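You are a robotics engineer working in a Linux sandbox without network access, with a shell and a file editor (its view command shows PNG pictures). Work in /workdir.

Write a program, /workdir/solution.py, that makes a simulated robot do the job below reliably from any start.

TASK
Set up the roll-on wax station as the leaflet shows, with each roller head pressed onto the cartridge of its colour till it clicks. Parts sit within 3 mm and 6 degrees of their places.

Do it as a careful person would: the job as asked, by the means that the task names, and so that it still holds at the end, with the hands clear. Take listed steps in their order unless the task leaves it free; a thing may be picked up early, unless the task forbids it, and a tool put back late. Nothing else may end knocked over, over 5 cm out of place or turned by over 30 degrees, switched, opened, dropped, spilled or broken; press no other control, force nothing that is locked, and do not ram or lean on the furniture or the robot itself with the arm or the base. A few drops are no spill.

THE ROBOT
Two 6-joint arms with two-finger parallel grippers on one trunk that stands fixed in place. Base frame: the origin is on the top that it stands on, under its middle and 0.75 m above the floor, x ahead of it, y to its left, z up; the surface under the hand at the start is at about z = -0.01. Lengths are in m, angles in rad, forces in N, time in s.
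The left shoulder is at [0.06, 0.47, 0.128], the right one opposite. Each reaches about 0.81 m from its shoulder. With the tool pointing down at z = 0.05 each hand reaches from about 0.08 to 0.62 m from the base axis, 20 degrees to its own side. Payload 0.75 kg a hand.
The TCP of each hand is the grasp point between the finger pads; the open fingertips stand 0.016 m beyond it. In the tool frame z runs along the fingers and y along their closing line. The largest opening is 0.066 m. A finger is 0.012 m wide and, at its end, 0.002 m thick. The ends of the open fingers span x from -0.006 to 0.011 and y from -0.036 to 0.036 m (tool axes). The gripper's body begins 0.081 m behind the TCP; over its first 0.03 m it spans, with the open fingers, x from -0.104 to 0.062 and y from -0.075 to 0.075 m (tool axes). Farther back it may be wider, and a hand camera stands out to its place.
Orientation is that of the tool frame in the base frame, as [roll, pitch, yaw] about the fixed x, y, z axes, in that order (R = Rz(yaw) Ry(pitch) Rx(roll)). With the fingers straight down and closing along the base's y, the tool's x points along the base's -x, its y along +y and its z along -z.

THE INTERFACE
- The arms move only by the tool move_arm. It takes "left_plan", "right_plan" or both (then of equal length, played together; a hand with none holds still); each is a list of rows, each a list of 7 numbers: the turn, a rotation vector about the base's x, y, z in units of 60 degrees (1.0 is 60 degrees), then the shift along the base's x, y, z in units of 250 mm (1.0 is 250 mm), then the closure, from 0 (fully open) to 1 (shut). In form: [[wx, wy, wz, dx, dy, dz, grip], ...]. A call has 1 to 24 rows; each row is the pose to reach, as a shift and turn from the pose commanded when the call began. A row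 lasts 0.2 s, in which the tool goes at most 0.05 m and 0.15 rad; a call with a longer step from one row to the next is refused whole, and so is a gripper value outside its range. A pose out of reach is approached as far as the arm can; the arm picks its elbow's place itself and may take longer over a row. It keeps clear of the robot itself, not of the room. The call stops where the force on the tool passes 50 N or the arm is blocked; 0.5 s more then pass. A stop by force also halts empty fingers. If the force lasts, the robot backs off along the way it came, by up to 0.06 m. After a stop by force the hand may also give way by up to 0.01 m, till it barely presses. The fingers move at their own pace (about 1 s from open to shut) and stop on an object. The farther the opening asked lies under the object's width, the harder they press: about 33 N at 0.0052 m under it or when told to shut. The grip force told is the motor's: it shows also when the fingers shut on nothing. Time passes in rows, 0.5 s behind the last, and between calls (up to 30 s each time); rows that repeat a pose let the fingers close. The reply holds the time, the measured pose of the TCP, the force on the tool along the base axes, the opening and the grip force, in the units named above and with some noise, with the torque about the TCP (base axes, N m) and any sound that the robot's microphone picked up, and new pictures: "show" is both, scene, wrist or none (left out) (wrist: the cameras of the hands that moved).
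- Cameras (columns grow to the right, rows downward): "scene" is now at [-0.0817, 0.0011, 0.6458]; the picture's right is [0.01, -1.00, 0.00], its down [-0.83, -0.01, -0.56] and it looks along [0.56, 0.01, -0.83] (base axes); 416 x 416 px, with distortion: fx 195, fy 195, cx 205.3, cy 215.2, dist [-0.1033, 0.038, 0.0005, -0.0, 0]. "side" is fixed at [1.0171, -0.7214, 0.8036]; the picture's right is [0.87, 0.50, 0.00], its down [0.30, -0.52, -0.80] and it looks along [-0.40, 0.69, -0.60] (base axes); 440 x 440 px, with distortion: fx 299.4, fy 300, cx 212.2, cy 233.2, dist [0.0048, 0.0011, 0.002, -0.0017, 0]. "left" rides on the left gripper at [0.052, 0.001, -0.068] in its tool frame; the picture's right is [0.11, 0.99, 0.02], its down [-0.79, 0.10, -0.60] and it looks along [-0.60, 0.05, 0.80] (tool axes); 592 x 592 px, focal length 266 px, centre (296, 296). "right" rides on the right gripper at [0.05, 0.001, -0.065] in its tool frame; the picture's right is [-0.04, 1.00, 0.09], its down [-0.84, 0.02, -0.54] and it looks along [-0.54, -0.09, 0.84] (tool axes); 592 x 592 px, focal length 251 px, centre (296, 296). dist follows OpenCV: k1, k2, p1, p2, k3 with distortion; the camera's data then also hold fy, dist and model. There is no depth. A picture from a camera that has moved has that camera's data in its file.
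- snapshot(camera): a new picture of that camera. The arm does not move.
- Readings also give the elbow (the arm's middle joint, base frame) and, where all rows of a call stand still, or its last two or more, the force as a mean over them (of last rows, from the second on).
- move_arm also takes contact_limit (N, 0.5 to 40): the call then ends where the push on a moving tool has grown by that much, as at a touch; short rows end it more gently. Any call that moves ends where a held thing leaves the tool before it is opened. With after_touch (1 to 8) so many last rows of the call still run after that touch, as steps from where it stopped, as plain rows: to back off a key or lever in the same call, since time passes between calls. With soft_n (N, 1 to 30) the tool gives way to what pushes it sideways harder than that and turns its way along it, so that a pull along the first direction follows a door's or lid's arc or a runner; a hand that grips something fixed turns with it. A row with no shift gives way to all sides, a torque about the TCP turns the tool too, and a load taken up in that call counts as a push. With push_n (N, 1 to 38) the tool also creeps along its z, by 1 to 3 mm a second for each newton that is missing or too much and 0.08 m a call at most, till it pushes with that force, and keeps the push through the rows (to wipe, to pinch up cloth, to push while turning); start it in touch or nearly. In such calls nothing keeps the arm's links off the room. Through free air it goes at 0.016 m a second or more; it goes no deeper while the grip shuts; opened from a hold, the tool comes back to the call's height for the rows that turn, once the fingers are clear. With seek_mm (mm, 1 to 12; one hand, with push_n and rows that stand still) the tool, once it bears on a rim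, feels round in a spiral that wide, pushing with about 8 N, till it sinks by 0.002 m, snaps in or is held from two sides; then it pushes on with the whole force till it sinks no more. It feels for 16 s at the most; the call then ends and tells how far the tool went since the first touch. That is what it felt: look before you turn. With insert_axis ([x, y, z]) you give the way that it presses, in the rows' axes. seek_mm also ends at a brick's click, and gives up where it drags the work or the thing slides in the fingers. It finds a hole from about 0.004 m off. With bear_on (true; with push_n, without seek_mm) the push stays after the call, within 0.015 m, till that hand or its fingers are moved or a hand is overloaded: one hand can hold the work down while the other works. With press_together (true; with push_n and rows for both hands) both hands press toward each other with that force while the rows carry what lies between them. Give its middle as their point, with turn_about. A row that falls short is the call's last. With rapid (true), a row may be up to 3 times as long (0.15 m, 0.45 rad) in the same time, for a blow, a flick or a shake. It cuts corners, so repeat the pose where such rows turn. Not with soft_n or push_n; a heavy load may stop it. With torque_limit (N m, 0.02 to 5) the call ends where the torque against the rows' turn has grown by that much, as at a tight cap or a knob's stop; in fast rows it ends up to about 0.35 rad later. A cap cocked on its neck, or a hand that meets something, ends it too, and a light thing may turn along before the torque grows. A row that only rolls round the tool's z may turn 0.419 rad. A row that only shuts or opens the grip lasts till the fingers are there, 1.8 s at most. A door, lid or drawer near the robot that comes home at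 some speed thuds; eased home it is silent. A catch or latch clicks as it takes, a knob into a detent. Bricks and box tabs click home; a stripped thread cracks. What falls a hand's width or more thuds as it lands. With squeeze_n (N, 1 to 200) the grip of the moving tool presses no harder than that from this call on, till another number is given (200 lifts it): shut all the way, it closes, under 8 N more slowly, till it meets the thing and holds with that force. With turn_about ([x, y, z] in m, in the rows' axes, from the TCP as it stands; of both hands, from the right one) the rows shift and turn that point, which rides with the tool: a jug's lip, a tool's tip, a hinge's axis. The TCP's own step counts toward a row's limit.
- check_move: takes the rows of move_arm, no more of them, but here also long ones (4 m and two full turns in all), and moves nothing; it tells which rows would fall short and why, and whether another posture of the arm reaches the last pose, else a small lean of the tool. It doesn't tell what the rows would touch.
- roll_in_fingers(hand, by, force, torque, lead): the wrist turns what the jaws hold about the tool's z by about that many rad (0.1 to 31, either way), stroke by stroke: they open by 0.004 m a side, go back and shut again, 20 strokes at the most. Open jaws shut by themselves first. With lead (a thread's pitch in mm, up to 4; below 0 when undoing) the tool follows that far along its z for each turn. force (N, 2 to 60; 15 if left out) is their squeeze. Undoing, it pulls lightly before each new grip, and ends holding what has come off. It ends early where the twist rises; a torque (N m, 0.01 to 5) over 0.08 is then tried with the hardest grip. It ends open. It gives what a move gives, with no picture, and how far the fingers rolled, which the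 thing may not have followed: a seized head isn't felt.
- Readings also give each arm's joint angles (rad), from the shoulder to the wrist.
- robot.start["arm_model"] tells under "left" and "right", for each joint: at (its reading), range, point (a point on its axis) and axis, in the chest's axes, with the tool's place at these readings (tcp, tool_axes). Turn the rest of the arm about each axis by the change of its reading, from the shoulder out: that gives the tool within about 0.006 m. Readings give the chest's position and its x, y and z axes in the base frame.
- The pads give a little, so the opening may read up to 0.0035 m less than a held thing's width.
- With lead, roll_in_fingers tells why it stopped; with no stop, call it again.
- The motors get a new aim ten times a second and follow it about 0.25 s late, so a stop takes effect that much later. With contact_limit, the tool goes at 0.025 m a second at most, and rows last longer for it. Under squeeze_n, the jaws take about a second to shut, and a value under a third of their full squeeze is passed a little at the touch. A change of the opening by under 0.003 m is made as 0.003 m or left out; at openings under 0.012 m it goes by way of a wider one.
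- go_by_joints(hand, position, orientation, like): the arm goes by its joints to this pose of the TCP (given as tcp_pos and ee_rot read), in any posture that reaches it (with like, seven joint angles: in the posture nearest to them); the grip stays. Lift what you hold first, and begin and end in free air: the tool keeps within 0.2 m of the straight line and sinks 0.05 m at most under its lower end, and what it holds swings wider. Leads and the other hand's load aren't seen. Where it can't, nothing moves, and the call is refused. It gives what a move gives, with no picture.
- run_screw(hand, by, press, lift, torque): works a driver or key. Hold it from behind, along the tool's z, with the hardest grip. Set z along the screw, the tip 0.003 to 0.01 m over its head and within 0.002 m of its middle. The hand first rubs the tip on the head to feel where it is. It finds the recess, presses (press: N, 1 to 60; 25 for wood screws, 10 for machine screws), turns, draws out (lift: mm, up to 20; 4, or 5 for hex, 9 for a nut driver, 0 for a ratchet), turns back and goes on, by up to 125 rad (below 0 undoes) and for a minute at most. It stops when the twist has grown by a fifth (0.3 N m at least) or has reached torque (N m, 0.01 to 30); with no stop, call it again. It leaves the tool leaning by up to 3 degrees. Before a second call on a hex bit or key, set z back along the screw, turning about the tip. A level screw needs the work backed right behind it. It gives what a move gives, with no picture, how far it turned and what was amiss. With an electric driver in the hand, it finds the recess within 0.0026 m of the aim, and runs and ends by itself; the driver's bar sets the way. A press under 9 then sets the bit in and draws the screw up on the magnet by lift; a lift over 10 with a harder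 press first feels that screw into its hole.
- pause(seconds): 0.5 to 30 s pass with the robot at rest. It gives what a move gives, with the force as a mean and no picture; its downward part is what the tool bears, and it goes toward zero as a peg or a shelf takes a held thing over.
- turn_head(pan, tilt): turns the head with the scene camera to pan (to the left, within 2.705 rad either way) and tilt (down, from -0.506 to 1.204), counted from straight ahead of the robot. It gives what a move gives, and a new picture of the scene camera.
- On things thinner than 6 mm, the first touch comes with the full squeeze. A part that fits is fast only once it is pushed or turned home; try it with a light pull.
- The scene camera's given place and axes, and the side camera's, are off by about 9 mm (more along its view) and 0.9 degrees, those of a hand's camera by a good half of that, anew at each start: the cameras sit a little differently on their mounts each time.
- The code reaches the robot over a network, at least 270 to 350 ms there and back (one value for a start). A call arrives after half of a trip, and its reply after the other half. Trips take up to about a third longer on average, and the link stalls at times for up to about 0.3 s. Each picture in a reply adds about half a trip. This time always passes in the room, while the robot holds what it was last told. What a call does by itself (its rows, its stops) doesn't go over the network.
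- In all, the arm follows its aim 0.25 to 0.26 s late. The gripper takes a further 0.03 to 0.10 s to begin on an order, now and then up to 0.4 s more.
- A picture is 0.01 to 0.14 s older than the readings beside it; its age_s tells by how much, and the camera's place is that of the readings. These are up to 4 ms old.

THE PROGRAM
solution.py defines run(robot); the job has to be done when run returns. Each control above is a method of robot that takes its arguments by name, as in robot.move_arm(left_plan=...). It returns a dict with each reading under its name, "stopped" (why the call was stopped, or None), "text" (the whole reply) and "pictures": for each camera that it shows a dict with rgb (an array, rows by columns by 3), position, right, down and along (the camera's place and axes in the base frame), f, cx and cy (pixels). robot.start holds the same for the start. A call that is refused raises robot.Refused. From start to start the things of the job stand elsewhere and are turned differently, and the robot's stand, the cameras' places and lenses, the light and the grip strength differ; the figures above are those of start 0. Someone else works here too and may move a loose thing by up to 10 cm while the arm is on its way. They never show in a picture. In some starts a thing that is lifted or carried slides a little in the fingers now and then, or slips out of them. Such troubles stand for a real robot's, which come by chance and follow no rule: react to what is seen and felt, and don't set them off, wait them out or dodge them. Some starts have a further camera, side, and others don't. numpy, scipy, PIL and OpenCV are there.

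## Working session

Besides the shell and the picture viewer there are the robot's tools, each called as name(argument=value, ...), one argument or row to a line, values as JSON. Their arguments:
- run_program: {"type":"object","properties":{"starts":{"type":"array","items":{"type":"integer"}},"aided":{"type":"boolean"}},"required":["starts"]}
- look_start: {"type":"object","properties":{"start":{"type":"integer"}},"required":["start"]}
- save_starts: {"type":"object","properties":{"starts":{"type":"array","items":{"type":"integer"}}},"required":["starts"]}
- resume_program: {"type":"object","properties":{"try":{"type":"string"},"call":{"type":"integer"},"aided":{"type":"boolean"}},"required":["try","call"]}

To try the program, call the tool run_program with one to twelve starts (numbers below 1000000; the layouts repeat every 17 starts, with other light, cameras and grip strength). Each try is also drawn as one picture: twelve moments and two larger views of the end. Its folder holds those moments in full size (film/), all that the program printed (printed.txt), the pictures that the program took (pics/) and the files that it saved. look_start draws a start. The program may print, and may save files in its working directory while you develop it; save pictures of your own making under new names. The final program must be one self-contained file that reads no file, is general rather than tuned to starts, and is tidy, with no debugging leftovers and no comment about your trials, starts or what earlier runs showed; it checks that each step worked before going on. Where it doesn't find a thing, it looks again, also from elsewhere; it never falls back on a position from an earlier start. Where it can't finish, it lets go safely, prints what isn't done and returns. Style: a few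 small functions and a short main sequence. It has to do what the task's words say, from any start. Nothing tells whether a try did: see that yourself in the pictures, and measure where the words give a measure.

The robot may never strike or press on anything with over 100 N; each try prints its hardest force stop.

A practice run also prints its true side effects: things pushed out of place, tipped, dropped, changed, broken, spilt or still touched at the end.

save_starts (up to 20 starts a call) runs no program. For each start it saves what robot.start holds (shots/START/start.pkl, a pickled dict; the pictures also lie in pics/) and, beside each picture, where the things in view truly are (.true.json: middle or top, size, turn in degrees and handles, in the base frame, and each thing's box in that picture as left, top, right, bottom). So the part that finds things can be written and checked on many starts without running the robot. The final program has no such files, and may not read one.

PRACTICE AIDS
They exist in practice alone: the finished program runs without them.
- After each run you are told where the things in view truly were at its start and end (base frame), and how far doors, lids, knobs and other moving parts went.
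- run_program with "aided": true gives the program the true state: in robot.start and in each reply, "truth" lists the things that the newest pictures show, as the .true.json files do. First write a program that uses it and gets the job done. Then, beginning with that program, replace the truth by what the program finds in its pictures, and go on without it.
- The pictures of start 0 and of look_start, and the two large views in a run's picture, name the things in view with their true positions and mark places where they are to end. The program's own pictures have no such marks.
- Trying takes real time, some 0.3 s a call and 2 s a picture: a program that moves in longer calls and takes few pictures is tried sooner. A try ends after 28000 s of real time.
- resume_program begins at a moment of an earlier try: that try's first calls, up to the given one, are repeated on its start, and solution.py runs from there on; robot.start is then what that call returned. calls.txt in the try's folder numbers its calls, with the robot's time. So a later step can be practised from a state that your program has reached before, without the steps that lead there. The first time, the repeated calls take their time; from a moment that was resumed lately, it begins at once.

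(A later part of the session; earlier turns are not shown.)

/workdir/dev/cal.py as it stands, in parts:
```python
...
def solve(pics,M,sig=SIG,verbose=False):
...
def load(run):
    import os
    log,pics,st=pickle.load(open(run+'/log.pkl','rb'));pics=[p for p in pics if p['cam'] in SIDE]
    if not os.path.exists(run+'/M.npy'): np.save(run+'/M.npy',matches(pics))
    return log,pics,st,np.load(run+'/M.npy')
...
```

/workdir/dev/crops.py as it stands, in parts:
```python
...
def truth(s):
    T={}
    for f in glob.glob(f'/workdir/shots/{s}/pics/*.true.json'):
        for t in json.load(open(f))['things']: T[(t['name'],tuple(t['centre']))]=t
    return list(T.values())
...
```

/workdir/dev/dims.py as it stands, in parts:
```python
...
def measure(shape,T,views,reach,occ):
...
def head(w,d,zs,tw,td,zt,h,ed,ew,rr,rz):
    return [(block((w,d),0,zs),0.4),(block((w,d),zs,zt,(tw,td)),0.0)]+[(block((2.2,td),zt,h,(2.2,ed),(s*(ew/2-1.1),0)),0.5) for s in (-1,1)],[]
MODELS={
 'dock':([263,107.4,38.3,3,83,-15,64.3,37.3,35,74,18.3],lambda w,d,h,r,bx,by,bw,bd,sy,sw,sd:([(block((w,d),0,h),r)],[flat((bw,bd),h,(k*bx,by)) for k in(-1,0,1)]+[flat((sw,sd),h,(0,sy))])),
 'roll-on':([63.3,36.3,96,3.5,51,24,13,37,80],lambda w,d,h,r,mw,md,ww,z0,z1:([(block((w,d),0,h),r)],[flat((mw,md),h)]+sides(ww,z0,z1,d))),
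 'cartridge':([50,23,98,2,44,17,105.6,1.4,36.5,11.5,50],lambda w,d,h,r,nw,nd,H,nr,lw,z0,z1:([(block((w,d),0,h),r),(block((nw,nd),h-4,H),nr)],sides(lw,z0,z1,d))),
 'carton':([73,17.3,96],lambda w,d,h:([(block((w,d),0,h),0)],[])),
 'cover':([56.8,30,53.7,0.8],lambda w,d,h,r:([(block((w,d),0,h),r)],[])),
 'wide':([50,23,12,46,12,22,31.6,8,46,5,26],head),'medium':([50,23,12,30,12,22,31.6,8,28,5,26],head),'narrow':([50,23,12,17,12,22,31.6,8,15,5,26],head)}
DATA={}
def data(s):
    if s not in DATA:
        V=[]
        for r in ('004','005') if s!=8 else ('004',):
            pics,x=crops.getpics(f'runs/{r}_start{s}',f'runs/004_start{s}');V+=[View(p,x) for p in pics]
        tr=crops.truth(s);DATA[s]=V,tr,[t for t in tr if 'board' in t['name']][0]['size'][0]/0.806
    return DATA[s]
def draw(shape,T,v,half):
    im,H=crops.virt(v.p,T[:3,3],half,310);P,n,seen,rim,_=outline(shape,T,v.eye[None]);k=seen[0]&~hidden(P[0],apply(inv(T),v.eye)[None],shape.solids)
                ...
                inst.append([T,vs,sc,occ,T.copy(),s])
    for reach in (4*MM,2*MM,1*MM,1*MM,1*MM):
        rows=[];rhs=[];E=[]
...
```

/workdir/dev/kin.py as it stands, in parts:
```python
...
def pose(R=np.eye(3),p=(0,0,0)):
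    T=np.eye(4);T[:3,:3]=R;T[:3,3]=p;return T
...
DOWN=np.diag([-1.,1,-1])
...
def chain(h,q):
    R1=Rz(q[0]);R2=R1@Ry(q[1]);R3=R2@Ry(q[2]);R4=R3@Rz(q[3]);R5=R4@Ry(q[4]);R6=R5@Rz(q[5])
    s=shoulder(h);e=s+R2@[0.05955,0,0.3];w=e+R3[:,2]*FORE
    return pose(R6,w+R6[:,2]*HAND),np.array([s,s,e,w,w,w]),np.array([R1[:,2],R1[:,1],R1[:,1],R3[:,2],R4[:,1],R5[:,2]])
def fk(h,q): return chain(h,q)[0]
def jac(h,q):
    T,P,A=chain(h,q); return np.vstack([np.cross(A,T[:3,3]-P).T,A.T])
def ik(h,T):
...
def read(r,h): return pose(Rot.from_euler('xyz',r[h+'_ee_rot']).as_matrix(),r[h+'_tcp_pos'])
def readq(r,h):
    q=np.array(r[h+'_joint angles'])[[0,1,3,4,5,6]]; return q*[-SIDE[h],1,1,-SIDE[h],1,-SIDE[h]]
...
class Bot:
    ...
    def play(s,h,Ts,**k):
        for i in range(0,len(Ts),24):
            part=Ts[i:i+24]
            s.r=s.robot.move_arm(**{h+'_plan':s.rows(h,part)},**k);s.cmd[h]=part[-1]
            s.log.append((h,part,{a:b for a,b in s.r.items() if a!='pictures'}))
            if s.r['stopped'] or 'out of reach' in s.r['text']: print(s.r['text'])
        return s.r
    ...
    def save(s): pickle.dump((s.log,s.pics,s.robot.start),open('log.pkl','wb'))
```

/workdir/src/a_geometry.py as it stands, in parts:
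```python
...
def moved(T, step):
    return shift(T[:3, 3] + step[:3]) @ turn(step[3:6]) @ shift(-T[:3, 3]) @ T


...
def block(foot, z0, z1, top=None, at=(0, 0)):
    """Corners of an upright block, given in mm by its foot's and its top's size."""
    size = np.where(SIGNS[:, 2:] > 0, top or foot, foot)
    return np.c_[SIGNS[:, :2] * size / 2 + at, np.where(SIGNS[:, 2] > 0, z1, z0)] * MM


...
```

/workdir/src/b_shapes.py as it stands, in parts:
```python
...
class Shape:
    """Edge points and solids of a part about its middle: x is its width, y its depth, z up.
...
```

```bash
cd /workdir; python3 - <<'E'
s=open('dev/dims.py').read()
s=s.replace("tr=crops.truth(s);","tr=crops.truth(s)\n        for t in tr: t['centre']=np.array(t['centre'])+np.array({0:[1.5,2,0.1],8:[-5.5,-0.3,-0.9],11:[4.2,-1.5,1.5]}[s])*MM\n        ")
s=s.replace("for reach in (4*MM,2*MM,1*MM,1*MM,1*MM):","""for i in inst:
        sh=Shape(*mk(*d),i[2])
        for reach in [6,6,6,4,4,4,3,3,2,2]:
            vi,pi,W,N,off,px,w=measure(sh,i[0],i[1],reach*MM,i[3]);J=np.c_[N,np.cross(W-i[0][:3,3],N)];w=w/(np.maximum(0.5*px,reach*MM/3)**2+off**2)
            i[0]=moved(i[0],np.linalg.solve(J.T@(J*w[:,None]),J.T@(w*off)))
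    for reach in (3*MM,2*MM,2*MM,1*MM,1*MM,1*MM,MM,MM,MM,MM):""")
s=s.replace("for s in (-1,1)],[]\n","for s in (-1,1)]+[(block((ew+2,2*rr),rz-rr,rz+rr),rr-0.3)][:ROLL],[]\nROLL=0\n").replace("50,23,12,46,12,22,31.6,8,46","50,23,14,46,12,23.5,31.6,9,46").replace("50,23,12,30,12,22,31.6,8,28","50,23,14,28,12,23.5,31.6,9,28").replace("50,23,12,17,12,22,31.6,8,15","50,23,14,15,12,23.5,31.6,9,15").replace("50,23,98,2,44,17,105.6,1.4,36.5,11.5,50","50,23,96,2.5,44,17,105.6,1.6,37,11.5,50")
open('dev/dims.py','w').write(s)
E
python3 dev/dims.py dock roll-on carton; python3 dev/dims.py cartridge cover wide medium narrow
```

```text
dock [263.11 107.6   35.71   5.74  82.57 -15.43  64.19  37.31  34.54  73.64  17.92] px [0.16 0.37]
    0 [ 0.17 -0.01  1.21  0.09 -0.11  0.13]
    8 [ 0.02 -0.02  1.26  0.19  0.28  0.02]
    11 [ 0.18 -0.02  1.23  0.   -0.37  0.23]
roll-on [63.48 36.6  95.72  3.84 50.64 23.75 12.91 36.91 79.76] px [0.13 0.35]
    0 [-2.75  0.38  0.64  0.16 -0.04 -0.04]
    0 [ 0.1   0.36  0.62  0.07 -0.01  0.66]
    11 [ 1.35 -0.36  1.62  0.07 -0.18  0.08]
carton [72.82 17.2  96.  ] px [0.24 0.5 ]
    0 [-2.31 -1.    0.32  0.08 -0.22  0.09]
    11 [ 1.28  0.13  0.34  0.01 -0.19  0.34]
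cartridge [ 49.94  23.5   98.08   3.41  44.31  17.6  106.27   4.09  36.87   9.    48.22] px [0.19 0.5 ]
    0 [ 3.72  0.28 -0.21  0.03 -0.17  0.83]
    8 [ 1.4   0.81 -0.54  0.18 -0.03  0.38]
    8 [ 2.92  0.86 -1.18  0.09  0.24  0.2 ]
    11 [-0.55  0.55  0.43 -0.04 -0.33 -0.27]
cover [55.2  28.15 51.74 -0.67] px [0.33 0.75]
    0 [-0.72 -0.24  0.72  0.73 -0.37  0.52]
    8 [-1.07 -0.15  0.33 -0.32 -0.32  0.26]
    8 [ 1.21 -1.01  0.13 -0.61 -0.39  0.91]
    11 [0.62 0.38 0.39 0.17 0.4  0.31]
wide [49.77 23.17 12.85 43.02 11.04 24.86 30.37 11.37 43.99  5.   26.  ] px [0.2 0.6]
    11 [-0.06  0.42 -0.03  0.19 -0.42 -0.29]
medium [49.81 23.03 13.81 25.43 10.92 26.09 30.05 10.92 27.94  5.   26.  ] px [0.22 0.65]
    0 [ 3.22 -0.35 -0.91  0.19 -0.06  0.15]
narrow [49.48 22.85 13.95 12.05 11.23 25.73 29.83 10.53 15.41  5.   26.  ] px [0.24 0.65]
    0 [ 1.59 -0.63 -0.93  0.09 -0.12  0.5 ]
    11 [-0.64  0.06 -1.02  0.12 -0.22 -0.59]
```

View /workdir/v/a.png

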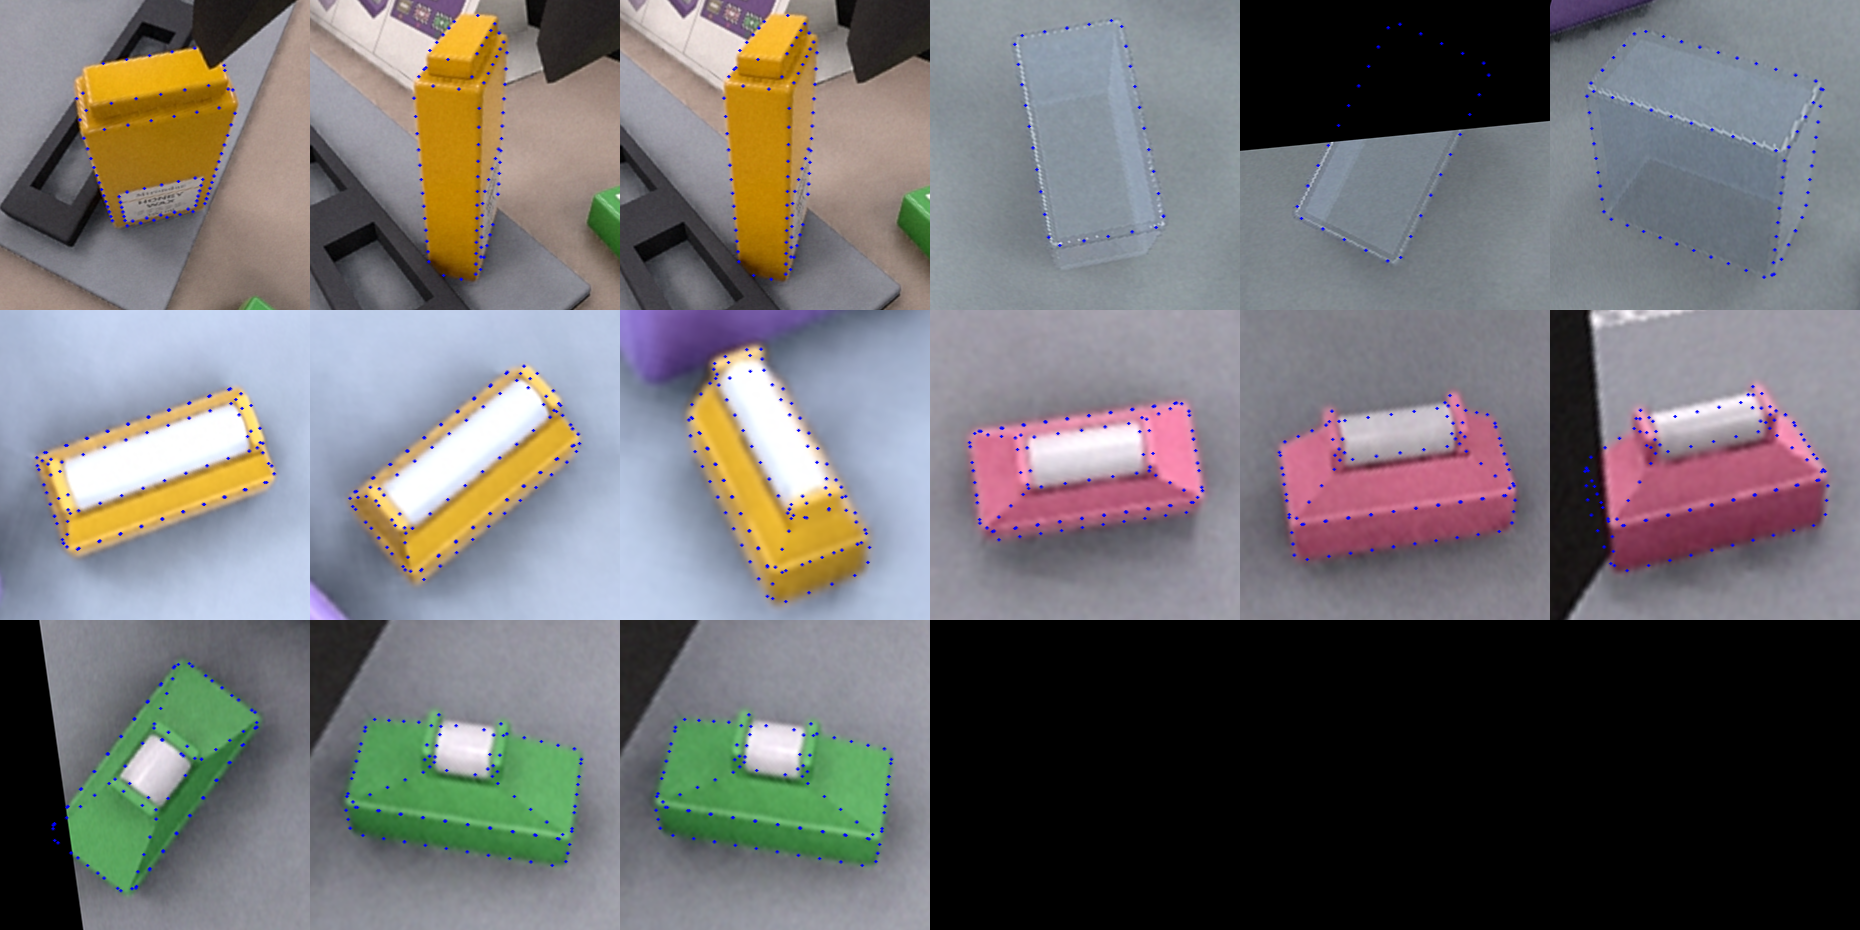

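```bash
cd /workdir; cat > /tmp/e.py <<'E'
import sys; sys.path.insert(0,'/workdir/dev')
from kin import *
np.set_printoptions(precision=2,suppress=True,linewidth=180)
D=[]
for run in ('004_start0','004_start8','004_start11','005_start1','005_start2'):
    log,_,_=pickle.load(open('runs/'+run+'/log.pkl','rb'))
    for k,(h,Ts,r) in enumerate(log[:-1]):
        if len(Ts)>=2 and len(log[k+1][1])==1:
            qc=ik(h,Ts[-1]);d=qc-ik(h,Ts[0]);r=log[k+1][2];q=readq(r,h);T,P,A=chain(h,q)
            lev=np.array([[np.cross(p-P[j],[0,0,-1])@A[j] for p in (P[2],P[3],T[:3,3])] for j in range(6)]);lev[2:,0]=0;lev[3:,1]=0
            D.append(np.c_[np.degrees(qc-q),np.degrees(d),jac(h,q).T@np.r_[r[h+'_wrist_force'],r[h+'_moment']],lev])
D=np.array(D)
for j in range(6):
    d=D[abs(D[:,j,1])>0.7,j];s=np.sign(d[:,1]);A=np.c_[d[:,3:],s];c=np.linalg.lstsq(A,d[:,0],rcond=1e-6)[0];g=d[:,3:]@c[:3]
    A=np.c_[A,s*abs(g)];c=np.linalg.lstsq(A,d[:,0],rcond=1e-6)[0]
    t=np.linalg.lstsq(A,d[:,2],rcond=1e-6)[0]
    print(j,'lag',c,'sd',(d[:,0]-A@c).std().round(2),'torque',t,(d[:,2]-A@t).std().round(2))
E
python3 /tmp/e.py; cat > solution.py <<'E'
import sys,os; sys.path.insert(0,'/workdir/dev')
from kin import *
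def run(robot):
    b=Bot(robot);h='left';T=pose(DOWN,[0.3,0.3,0.25])
    b.r=robot.go_by_joints(hand=h,position=list(T[:3,3]),orientation=[np.pi,0,np.pi]);b.cmd[h]=T
    q=ik(h,T)
    for step,n,sg in ((2,2,1),(0.02,12,1),(0.1,12,1),(0.3,12,1),(1,8,-1),(0.1,12,-1),(0.1,16,1)):
        for i in range(n):
            q=q+np.radians(step)*sg*np.array([1,1,-1,1,1,1]);b.play(h,[fk(h,q)]*2)
    b.save();print(' '*3000)
E
```

```text
0 lag [0.   0.   0.   0.25 0.  ] sd 0.19 torque [ 0.    0.    0.   -0.08  0.  ] 0.31
1 lag [-1.03 -0.95 -1.07  0.15  0.47] sd 0.19 torque [ 1.24  0.17 -0.05 -0.06  0.06] 0.41
2 lag [ 0.   -1.97  0.07  3.48 -5.51] sd 0.32 torque [ 0.    0.7  -0.33  0.35 -2.55] 0.42
3 lag [ 0.    0.   -3.08  0.1   0.04] sd 0.16 torque [ 0.   -0.    0.24 -0.03  0.07] 0.14
4 lag [ 0.    0.   -2.03  0.08 -0.06] sd 0.23 torque [ 0.   -0.    1.91  0.    2.  ] 0.77
5 lag [0.   0.   0.   0.32 0.  ] sd 0.23 torque [ 0.    0.   -0.   -0.04 -0.  ] 0.03
```

run_program(
  starts=[2],
)

```text
start 2: the program ran to its end; ended at 97 s after 75 calls; force stops 0; side effects: none; picture: runs/006_start2/film.png
truly, at the start (base frame, m): wax strip carton middle [0.259, 0.255, 0.05], turned 94.0 degrees; roll-on warmer middle [0.319, 0.373, 0.042], turned -162.0 degrees; honey wax cartridge middle [0.396, -0.481, 0.047], turned -168.0 degrees; roller cover middle [0.288, 0.159, 0.03], turned 94.0 degrees; roll-on warmer middle [0.417, 0.381, 0.042], turned -33.0 degrees; rose wax cartridge middle [0.437, -0.18, 0.055], turned -29.0 degrees; roller cover middle [0.224, 0.155, 0.03], turned -86.0 degrees; roll-on warmer middle [0.439, 0.102, 0.05], turned -91.0 degrees; aloe wax cartridge middle [0.512, -0.356, 0.047], turned 114.0 degrees; roller cover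 middle [0.136, 0.0, 0.022], turned -19.0 degrees; wide roller head middle [0.313, -0.325, 0.019], turned 86.0 degrees; medium roller head middle [0.237, -0.495, 0.007], turned 158.0 degrees; narrow roller head middle [0.299, -0.239, 0.019], turned 87.0 degrees; wax warmer dock middle [0.335, -0.06, 0.022], turned -86.0 degrees; wax kit board middle [0.335, -0.06, 0.006], turned -86.0 degrees; wax station leaflet middle [0.605, -0.09, 0.129], turned -88.0 degrees
truly, at the end (base frame, m): wax strip carton middle [0.259, 0.255, 0.05], turned 94.0 degrees; roll-on warmer middle [0.319, 0.373, 0.042], turned -162.0 degrees; honey wax cartridge middle [0.396, -0.481, 0.047], turned -168.0 degrees; roller cover middle [0.288, 0.159, 0.03], turned 94.0 degrees; roll-on warmer middle [0.417, 0.381, 0.042], turned -33.0 degrees; rose wax cartridge middle [0.437, -0.18, 0.055], turned -29.0 degrees; roller cover middle [0.224, 0.155, 0.03], turned -86.0 degrees; roll-on warmer middle [0.439, 0.102, 0.05], turned -91.0 degrees; aloe wax cartridge middle [0.512, -0.356, 0.047], turned 114.0 degrees; roller cover middle [0.136, 0.0, 0.022], turned -19.0 degrees; wide roller head middle [0.313, -0.325, 0.019], turned 86.0 degrees; medium roller head middle [0.237, -0.495, 0.007], turned 158.0 degrees; narrow roller head middle [0.299, -0.239, 0.019], turned 87.0 degrees; wax warmer dock middle [0.335, -0.06, 0.022], turned -86.0 degrees; wax kit board middle [0.335, -0.06, 0.006], turned -86.0 degrees; wax station leaflet middle [0.605, -0.09, 0.129], turned -88.0 degrees
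```

```bash
cd /workdir; python3 - <<'E'
import sys; sys.path.insert(0,'/workdir/dev')
from kin import *
np.set_printoptions(precision=2,suppress=True,linewidth=180)
log,_,_=pickle.load(open('runs/006_start2/log.pkl','rb'))
L=np.array([np.degrees(ik(h,Ts[-1])-readq(r,h))*[1,1,-1,1,1,1] for h,Ts,r in log]);k=0
for step,n in ((2,2),(0.02,12),(0.1,12),(0.3,12),(-1,8),(-0.1,12),(0.1,16)):
    print(step);print((L[k:k+n].T*100).round().astype(int)[[0,1,2,4]]);k+=n
print(np.diff([r['time'] for _,_,r in log]).mean())
print(np.std([np.degrees(ik(h,read(r,h))-readq(r,h)) for h,_,r in log],0),np.std([(read(r,h)-fk(h,readq(r,h)))[:3,3]*1000 for h,_,r in log],0),np.mean([(read(r,h)-fk(h,readq(r,h)))[:3,3]*1000 for h,_,r in log],0))
print(np.std([readq(r,'right') for h,_,r in log],0)*1000,np.std([r['right_tcp_pos'] for h,_,r in log],0)*1000,np.std([r['right_wrist_force'] for h,_,r in log],0))
E
```

```text
2
[[-14  -3]
 [-22 -23]
 [100 111]
 [  5  27]]
0.02
[[ -1  13   3   5   7   9  11   7   9  11  13  15]
 [-21 -19 -17 -15 -13 -11 -20 -18 -16 -26 -35 -33]
 [113 115 105 107 109 111 113 115 117 108 104 106]
 [ 29   9  11  13  15  17  19  21  23  13   9  11]]
0.1
[[ 25  24  34  33  43  41  45  55  31  35  34  32]
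 [-23 -19  -9   1  11 -13  -9 -11 -12 -19  -9   1]
 [116 103 113 123 133 126 113 112 116 103 113 123]
 [ 21  20  30  28  38  -9   1  11  21  20  30  51]]
0.3
[[ 22  35  14  32  22  23  13  15  33  34  30  43]
 [ -4   9 -30 -11 -33  -3 -41 -23 -22 -32 -13 -29]
 [136 132 104 106  84 114  93 123 124 102 115 122]
 [ 30  31   9  11 -11  19   9  28  46   7  37  39]]
-1
[[ -17  -25  -45   -8  -27   -7  -10  -29]
 [-100 -143 -111 -114 -111 -102  -99 -118]
 [  45   -9    6    3    6   15   41   -7]
 [   7  -12   -9  -23   -9    0   21  -11]]
-0.1
[[ -39  -15  -25  -29  -39  -38  -36  -29  -28   -9  -19  -18]
 [-111 -110 -120 -130 -140 -133  -91 -101 -100 -110 -120 -101]
 [   5   -5  -15  -25  -35   -4   31   21   23   24   14   22]
 [ -21  -31  -29  -39  -49  -31   11    7   -3   -2  -12  -10]]
0.1
[[ -8   2  12  11  21  31  41  11  15   2  12  22  15  25  35  45]
 [-91 -81 -71 -61 -51 -41 -31 -21 -22 -12 -20 -10 -11  -1 -14  -4]
 [ 32  42  52  62  72  82  92 102 106 116 103 113 123 133 103 113]
 [  0  10  20  30  40  27  37   7  11  21   8  18  28  38  19  29]]
1.2863013698630137
[0.04 0.05 0.05 0.05 0.05 0.06] [0.19 0.27 0.28] [ 0.07 -0.09  0.04]
[0. 0. 0. 0. 0. 0.] [0. 0. 0.] [0.45 0.5  0.53]
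```

```bash
cd /workdir && ls -la . dev src runs && cat src/a_geometry.py src/b_shapes.py
```

```text
.:
total 44
drwxr-xr-x  9 agent agent 4096 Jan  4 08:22 .
drwxr-xr-x 22 root  root  4096 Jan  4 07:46 ..
drwxr-xr-x  3 agent agent 4096 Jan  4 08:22 dev
-rw-r--r--  1 agent agent  611 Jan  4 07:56 mont.py
drwxr-xr-x  2 agent agent 4096 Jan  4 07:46 pics
drwxr-xr-x 13 agent agent 4096 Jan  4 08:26 runs
drwxr-xr-x 22 agent agent 4096 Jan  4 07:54 shots
-rw-r--r--  1 agent agent  485 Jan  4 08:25 solution.py
drwxr-xr-x  2 agent agent 4096 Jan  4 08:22 src
drwxr-xr-x  3 agent agent 4096 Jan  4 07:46 start0
drwxr-xr-x  2 agent agent 4096 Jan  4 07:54 v

dev:
total 44
drwxr-xr-x 3 agent agent 4096 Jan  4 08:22 .
drwxr-xr-x 9 agent agent 4096 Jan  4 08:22 ..
drwxr-xr-x 2 agent agent 4096 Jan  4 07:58 __pycache__
-rw-r--r-- 1 agent agent 3711 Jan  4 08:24 cal.py
-rw-r--r-- 1 agent agent 2763 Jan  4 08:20 crops.py
-rw-r--r-- 1 agent agent 7140 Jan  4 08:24 dims.py
-rw-r--r-- 1 agent agent 2382 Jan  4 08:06 fitkin.py
-rw-r--r-- 1 agent agent 3383 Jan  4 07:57 kin.py
-rw-r--r-- 1 agent agent 4429 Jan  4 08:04 sfm.py

runs:
total 52
drwxr-xr-x 13 agent agent 4096 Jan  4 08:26 .
drwxr-xr-x  9 agent agent 4096 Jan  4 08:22 ..
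drwxr-xr-x  3 agent agent 4096 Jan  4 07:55 002_start8
drwxr-xr-x  4 agent agent 4096 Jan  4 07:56 003_start0
drwxr-xr-x  4 agent agent 4096 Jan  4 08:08 004_start0
drwxr-xr-x  4 agent agent 4096 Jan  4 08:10 004_start11
drwxr-xr-x  4 agent agent 4096 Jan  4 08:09 004_start8
drwxr-xr-x  4 agent agent 4096 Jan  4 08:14 005_start0
drwxr-xr-x  4 agent agent 4096 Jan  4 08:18 005_start1
drwxr-xr-x  4 agent agent 4096 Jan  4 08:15 005_start11
drwxr-xr-x  4 agent agent 4096 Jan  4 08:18 005_start2
drwxr-xr-x  4 agent agent 4096 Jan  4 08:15 005_start8
drwxr-xr-x  4 agent agent 4096 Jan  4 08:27 006_start2

src:
total 16
drwxr-xr-x 2 agent agent 4096 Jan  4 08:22 .
drwxr-xr-x 9 agent agent 4096 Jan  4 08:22 ..
-rw-r--r-- 1 agent agent 3151 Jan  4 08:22 a_geometry.py
-rw-r--r-- 1 agent agent 1910 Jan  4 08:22 b_shapes.py
"""Set up the roll-on wax station: carton, warmers, cartridges, roller heads, covers.

The hands first photograph the table from many sides. These pictures calibrate both arms and
show where each part lies. Every part is then picked, turned upright or passed to the other
hand by way of the table if need be, measured in the fingers, fitted and checked by eye.
Lengths are in metres unless marked as mm; poses are 4 x 4 matrices in the base frame.
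"""
import itertools

import cv2
import numpy as np
from scipy.spatial.transform import Rotation

MM, DEG = 0.001, np.pi / 180
X, Y, Z = np.eye(3)
inv, norm = np.linalg.inv, np.linalg.norm


class Trouble(Exception):
    """A step did not work out; the text says what was seen or felt."""


# ---------------------------------------------------------------- geometry

def unit(v):
    return v / (norm(v, axis=-1, keepdims=True) + 1e-12)


def dot(a, b):
    return np.einsum("...i,...i", a, b)


def shift(v):
    T = np.eye(4)
    T[:3, 3] = v
    return T


def turn(v):
    T = np.eye(4)
    T[:3, :3] = cv2.Rodrigues(np.asarray(v, float))[0]
    return T


def frame(origin, z, x):
    """The pose at origin with this z axis and its x axis as near to x as can be."""
    T = shift(origin)
    y = unit(np.cross(z, x))
    T[:3, :3] = np.c_[np.cross(y, unit(z)), y, unit(z)]
    return T


def apply(T, points):
    return points @ T[:3, :3].T + T[:3, 3]


def difference(A, B):
    """Shift and turn that lead from pose A to pose B, along the base axes."""
    return np.r_[B[:3, 3] - A[:3, 3], Rotation.from_matrix(B[:3, :3] @ A[:3, :3].T).as_rotvec()]


def moved(T, step):
    return shift(T[:3, 3] + step[:3]) @ turn(step[3:6]) @ shift(-T[:3, 3]) @ T


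def apart(A, B):
    """Distance and angle between two poses."""
    return norm(difference(A, B).reshape(2, 3), axis=1)


def spread(a, b, gap):
    count = max(1, round(norm(b - a) / gap))
    return a + (b - a) * (np.arange(count)[:, None] + 0.5) / count


SIGNS = np.array(list(itertools.product((-1, 1), repeat=3)))


def block(foot, z0, z1, top=None, at=(0, 0)):
    """Corners of an upright block, given in mm by its foot's and its top's size."""
    size = np.where(SIGNS[:, 2:] > 0, top or foot, foot)
    return np.c_[SIGNS[:, :2] * size / 2 + at, np.where(SIGNS[:, 2] > 0, z1, z0)] * MM


def faces(corners):
    """The six planes of a block (-x, +x, -y, +y, -z, +z) as rows of outward normal and offset."""
    planes = []
    for axis, sign in itertools.product(range(3), (-1, 1)):
        a, b, c, d = corners[SIGNS[:, axis] == sign]
        normal = unit(np.cross(d - a, c - b))
        normal *= np.sign(normal @ (a - corners.mean(0)))
        planes.append(np.r_[normal, -normal @ (a + b + c + d) / 4])
    return np.array(planes)


def hidden(points, eyes, solids):
    """Which points lie behind one of the solids (sets of planes), seen from their eyes."""
    out = np.zeros(len(points), bool)
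    for planes in solids:
        a, b = (planes[:, :3] @ p.T + planes[:, 3:] for p in (points, eyes))
        t = a / (a - b + 1e-12)
        out |= np.where(a > b, t, 0).max(0) < np.where(a > b, 1, t).min(0)
    return out


# ---------------------------------------------------------------- what the parts look like

class Shape:
    """Edge points and solids of a part about its middle: x is its width, y its depth, z up.

    blocks holds (corners, edge radius in mm); marks holds flat blocks: rims, windows, labels.
    """

    def __init__(self, blocks, marks=(), scale=1.0):
        corners = np.vstack([c for c, _ in blocks]) * scale
        self.size = np.ptp(corners, axis=0)
        middle = corners.min(0) + self.size / 2
        self.corners = corners - middle
        self.blocks = [c * scale - middle for c, _ in blocks]
        self.solids, rows, gap = [], [], norm(self.size) ** 0.5 / 50
        for c, (_, radius) in zip(self.blocks, blocks):
            rows += self.block_edges(faces(c), radius * MM * scale, gap)
            self.solids.append(faces(c) + [0, 0, 0, (0.3 + 0.4 * radius) * MM])
        for c in marks:
            rows += self.mark_edges(c * scale - middle, gap)
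        self.points, self.along, self.face_a, self.face_b, self.radius = np.split(
            np.array(rows), [3, 6, 9, 12], axis=1)

    @staticmethod
    def block_edges(planes, radius, gap):
        ids = (SIGNS > 0) + [0, 2, 4]
        core = [np.linalg.solve(planes[i, :3], -planes[i, 3] - radius) for i in ids]
        return [np.r_[p, unit(core[j] - core[i]), planes[shared, :3].ravel(), radius]
                for i, j in itertools.combinations(range(8), 2)
                if len(shared := np.intersect1d(ids[i], ids[j])) == 2
                for p in spread(core[i], core[j], gap)]

    @staticmethod
    def mark_edges(corners, gap):
        normal = (np.ptp(corners, axis=0) < 1e-9) * np.sign(corners[0])
        return [np.r_[p, unit(b - a), normal, normal, 0]
                for a, b in itertools.combinations(np.unique(corners, axis=0), 2)
                if np.count_nonzero(b - a) == 1 for p in spread(a, b, gap)]
```

```bash
cd /workdir && cat dev/kin.py dev/cal.py
```

```text
import numpy as np, pickle, time
from scipy.spatial.transform import Rotation as Rot
SIDE={'left':1,'right':-1}
def rot(v): return Rot.from_rotvec(v).as_matrix()
def Rx(a): c,s=np.cos(a),np.sin(a); return np.array([[1,0,0],[0,c,-s],[0,s,c]])
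def Ry(a): c,s=np.cos(a),np.sin(a); return np.array([[c,0,s],[0,1,0],[-s,0,c]])
def Rz(a): c,s=np.cos(a),np.sin(a); return np.array([[c,-s,0],[s,c,0],[0,0,1]])
def pose(R=np.eye(3),p=(0,0,0)):
    T=np.eye(4);T[:3,:3]=R;T[:3,3]=p;return T
inv=np.linalg.inv
def rv(R): return Rot.from_matrix(R[:3,:3]).as_rotvec()
DOWN=np.diag([-1.,1,-1])
UP=np.hypot(0.05955,0.3);BEND=np.arctan2(0.05955,0.3);FORE=0.3;HAND=0.19975
LO=np.array([-3.054,-1.815,0.22,-3.054,-1.83,-3.054]);HI=np.array([3.054,1.2217,3.1,3.054,2.199,3.054])
def shoulder(h): return np.array([0.06,0.47*SIDE[h],0.128])
def chain(h,q):
    R1=Rz(q[0]);R2=R1@Ry(q[1]);R3=R2@Ry(q[2]);R4=R3@Rz(q[3]);R5=R4@Ry(q[4]);R6=R5@Rz(q[5])
    s=shoulder(h);e=s+R2@[0.05955,0,0.3];w=e+R3[:,2]*FORE
    return pose(R6,w+R6[:,2]*HAND),np.array([s,s,e,w,w,w]),np.array([R1[:,2],R1[:,1],R1[:,1],R3[:,2],R4[:,1],R5[:,2]])
def fk(h,q): return chain(h,q)[0]
def jac(h,q):
    T,P,A=chain(h,q); return np.vstack([np.cross(A,T[:3,3]-P).T,A.T])
def ik(h,T):
    w=T[:3,3]-T[:3,2]*HAND-shoulder(h);d=np.linalg.norm(w)
    c=(d*d-UP*UP-FORE*FORE)/(2*UP*FORE)
    if abs(c)>1: return None
    b=np.arccos(c);q0=np.arctan2(w[1],w[0])
    q1=np.arctan2(np.hypot(w[0],w[1]),w[2])-np.arctan2(FORE*np.sin(b),UP+FORE*np.cos(b))-BEND
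    q2=b+BEND
    M=(Rz(q0)@Ry(q1+q2)).T@T[:3,:3]
    return np.array([q0,q1,q2,np.arctan2(M[1,2],M[0,2]),np.arccos(np.clip(M[2,2],-1,1)),np.arctan2(M[2,1],-M[2,0])])
def ok(h,T,m=0.05):
    q=ik(h,T); return q is not None and (q>LO+m).all() and (q<HI-m).all()
def read(r,h): return pose(Rot.from_euler('xyz',r[h+'_ee_rot']).as_matrix(),r[h+'_tcp_pos'])
def readq(r,h):
    q=np.array(r[h+'_joint angles'])[[0,1,3,4,5,6]]; return q*[-SIDE[h],1,1,-SIDE[h],1,-SIDE[h]]
def campose(p):
    R=np.array([p['right'],p['down'],p['along']]).T;u,_,v=np.linalg.svd(R);return pose(u@v,p['position'])
class Bot:
    def __init__(s,robot):
        s.robot=robot;s.r=robot.start;s.cmd={h:read(s.r,h) for h in SIDE};s.g={h:0. for h in SIDE};s.log=[];s.pics=[]
    def rows(s,h,Ts):
        C=s.cmd[h]
        return [list(rv(T[:3,:3]@C[:3,:3].T)/np.radians(60))+list((T[:3,3]-C[:3,3])/0.25)+[s.g[h]] for T in Ts]
    def play(s,h,Ts,**k):
        for i in range(0,len(Ts),24):
            part=Ts[i:i+24]
            s.r=s.robot.move_arm(**{h+'_plan':s.rows(h,part)},**k);s.cmd[h]=part[-1]
            s.log.append((h,part,{a:b for a,b in s.r.items() if a!='pictures'}))
            if s.r['stopped'] or 'out of reach' in s.r['text']: print(s.r['text'])
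        return s.r
    def goj(s,h,T,**k):
        a,b=ik(h,s.cmd[h]),ik(h,T);n=1
        while True:
            Ts=[fk(h,a+(b-a)*i/n) for i in range(n+1)]
            if all(np.linalg.norm(A[:3,3]-B[:3,3])<0.048 and np.linalg.norm(rv(inv(A)@B))<0.145 for A,B in zip(Ts,Ts[1:])): break
            n+=1
        return s.play(h,Ts[1:],**k)
    def snap(s,c):
        r=s.robot.snapshot(camera=c);p=dict(r['pictures'][c]);p['cam']=c;p['r']={a:b for a,b in s.r.items() if a!='pictures'};p['truth']=r.get('truth');p['n']=len(s.log)
        s.pics.append(p);return p
    def save(s): pickle.dump((s.log,s.pics,s.robot.start),open('log.pkl','wb'))
import sys; sys.path.insert(0,'/workdir/dev')
from kin import *
import cv2, itertools
from scipy.optimize import least_squares
np.set_printoptions(precision=2,suppress=True,linewidth=180)
OFF=0.5
def feats(p):
    g=cv2.cvtColor(p['rgb'],cv2.COLOR_RGB2GRAY)
    k,d=cv2.SIFT_create(1200,contrastThreshold=0.02,enable_precise_upscale=True).detectAndCompute(g,None)
    u=(np.array([a.pt for a in k])+OFF-296)/p['f']
    return np.c_[u,np.ones(len(u))],np.sqrt(d/d.sum(1,keepdims=True)),np.array([a.size for a in k])
def matches(pics):
    F=[feats(p) for p in pics];out=[]
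    for i,j in itertools.combinations(range(len(pics)),2):
        S=F[i][1]@F[j][1].T;b=S.argmax(1);n=np.arange(len(S));best=S[n,b];mutual=S.max(0)[b]==best;S[n,b]=0
        a=np.nonzero((1-best<0.6*(1-S.max(1)))&mutual&(np.abs(F[i][0]-F[j][0][b]).max(1)>0.01))[0];b=b[a]
        if len(a)<15: continue
        E,m=cv2.findEssentialMat(F[i][0][a,:2],F[j][0][b,:2],np.eye(3),cv2.USAC_FAST,0.999,1.2/260)
        if E is None or m.sum()<12: continue
        k=m.ravel()>0;a,b=a[k],b[k]
        out.append(np.c_[np.full(len(a),i),np.full(len(a),j),F[i][0][a],F[j][0][b],np.hypot(F[i][2][a],F[j][2][b])])
    return np.vstack(out)
SIG=np.r_[np.radians([1.5,.5,.5,3,2,2]),np.radians([.3]*3),[.005]*3,[0.002]*3,[0.004]*2]
def truetool(h,q,y):
    return pose(Rx(y[15])@Ry(y[16]),shoulder(h)+y[12:15])@pose(p=-shoulder(h))@fk(h,q+y[:6])
def cams(pics,x):
    o=[]
    for p in pics:
        h=p['cam'];y=x.reshape(2,-1)[int(h=='right')]
        if 'q' not in p: T=read(p['r'],h);p['q']=ik(h,T);p['m']=inv(T)@campose(p)
        o.append(truetool(h,p['q'],y)@p['m']@pose(rot(y[6:9]),y[9:12]))
    return np.array(o)
def solve(pics,M,sig=SIG,verbose=False):
    i,j=M[:,0].astype(int),M[:,1].astype(int);sig=np.tile(sig,2);hd=np.array([p['cam']=='right' for p in pics]).astype(int)
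    def res(x):
        C=cams(pics,x*sig);fs=np.c_[np.repeat(1+(x*sig).reshape(2,-1)[hd,12:13],2,1),np.ones(len(hd))]
        a=np.einsum('nij,nj->ni',C[i,:3,:3],M[:,2:5]*fs[i]);b=np.einsum('nij,nj->ni',C[j,:3,:3],M[:,5:8]*fs[j]);t=C[j,:3,3]-C[i,:3,3]
        la,lb=np.cross(t,b),np.cross(t,a)
        return 260*(a*la).sum(1)/np.sqrt((np.cross(la,C[i,:3,2])**2+np.cross(lb,C[j,:3,2])**2).sum(1))/(0.2+0.02*M[:,8])
    x=np.zeros(len(sig))
    for sc in (60,30,15,8,4,2,1.5,1.5,1.5,1.5):
        r=res(x);J=np.array([(res(x+e*1e-3)-r)/1e-3 for e in np.eye(len(x))]).T;w=0.5/(sc**2+r**2)
        H=J.T@(J*w[:,None])+np.eye(len(x));x=x-np.linalg.solve(H,J.T@(w*r)+x)
    if verbose: print('n',len(r),'res',np.percentile(abs(r),[50,75,90]))
    return x*sig
def show(x):
    for y in x.reshape(2,-1): print('  off',np.degrees(y[:6]),'cam',np.degrees(y[6:9]),y[9:12]*1000,'base',y[12:]*1000)
def load(run):
    import os
    log,pics,st=pickle.load(open(run+'/log.pkl','rb'));pics=[p for p in pics if p['cam'] in SIDE]
    if not os.path.exists(run+'/M.npy'): np.save(run+'/M.npy',matches(pics))
    return log,pics,st,np.load(run+'/M.npy')
if __name__=='__main__':
  for run in sys.argv[1:]:
    t=time.time();log,pics,st,M=load(run);print(run,time.time()-t)
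    x=solve(pics,M,verbose=True);show(x)
    s=SIG.copy();s[12]=0.01;s[13:15]=0.05;show(solve(pics,M,s,True))
    np.save(run+'/x.npy',x);rng=np.random.default_rng(0);C=cams(pics,x)
    for n in (8,8,12,12,16,16):
        k=np.sort(np.r_[rng.choice(40,n,False),40+rng.choice(40,n,False)]);m=M[np.isin(M[:,0],k)&np.isin(M[:,1],k)].copy();m[:,:2]=np.searchsorted(k,m[:,:2])
        y=solve([pics[a] for a in k],m);D=cams(pics,y)
        print(n,len(m),'campos rms',(D-C)[:,:3,3].std(0)*1000,'mount',(y-x).reshape(2,-1)[:,9:12].ravel()*1000,'ang',np.degrees(np.std([rv(inv(a)@b) for a,b in zip(C,D)])).round(2))
```

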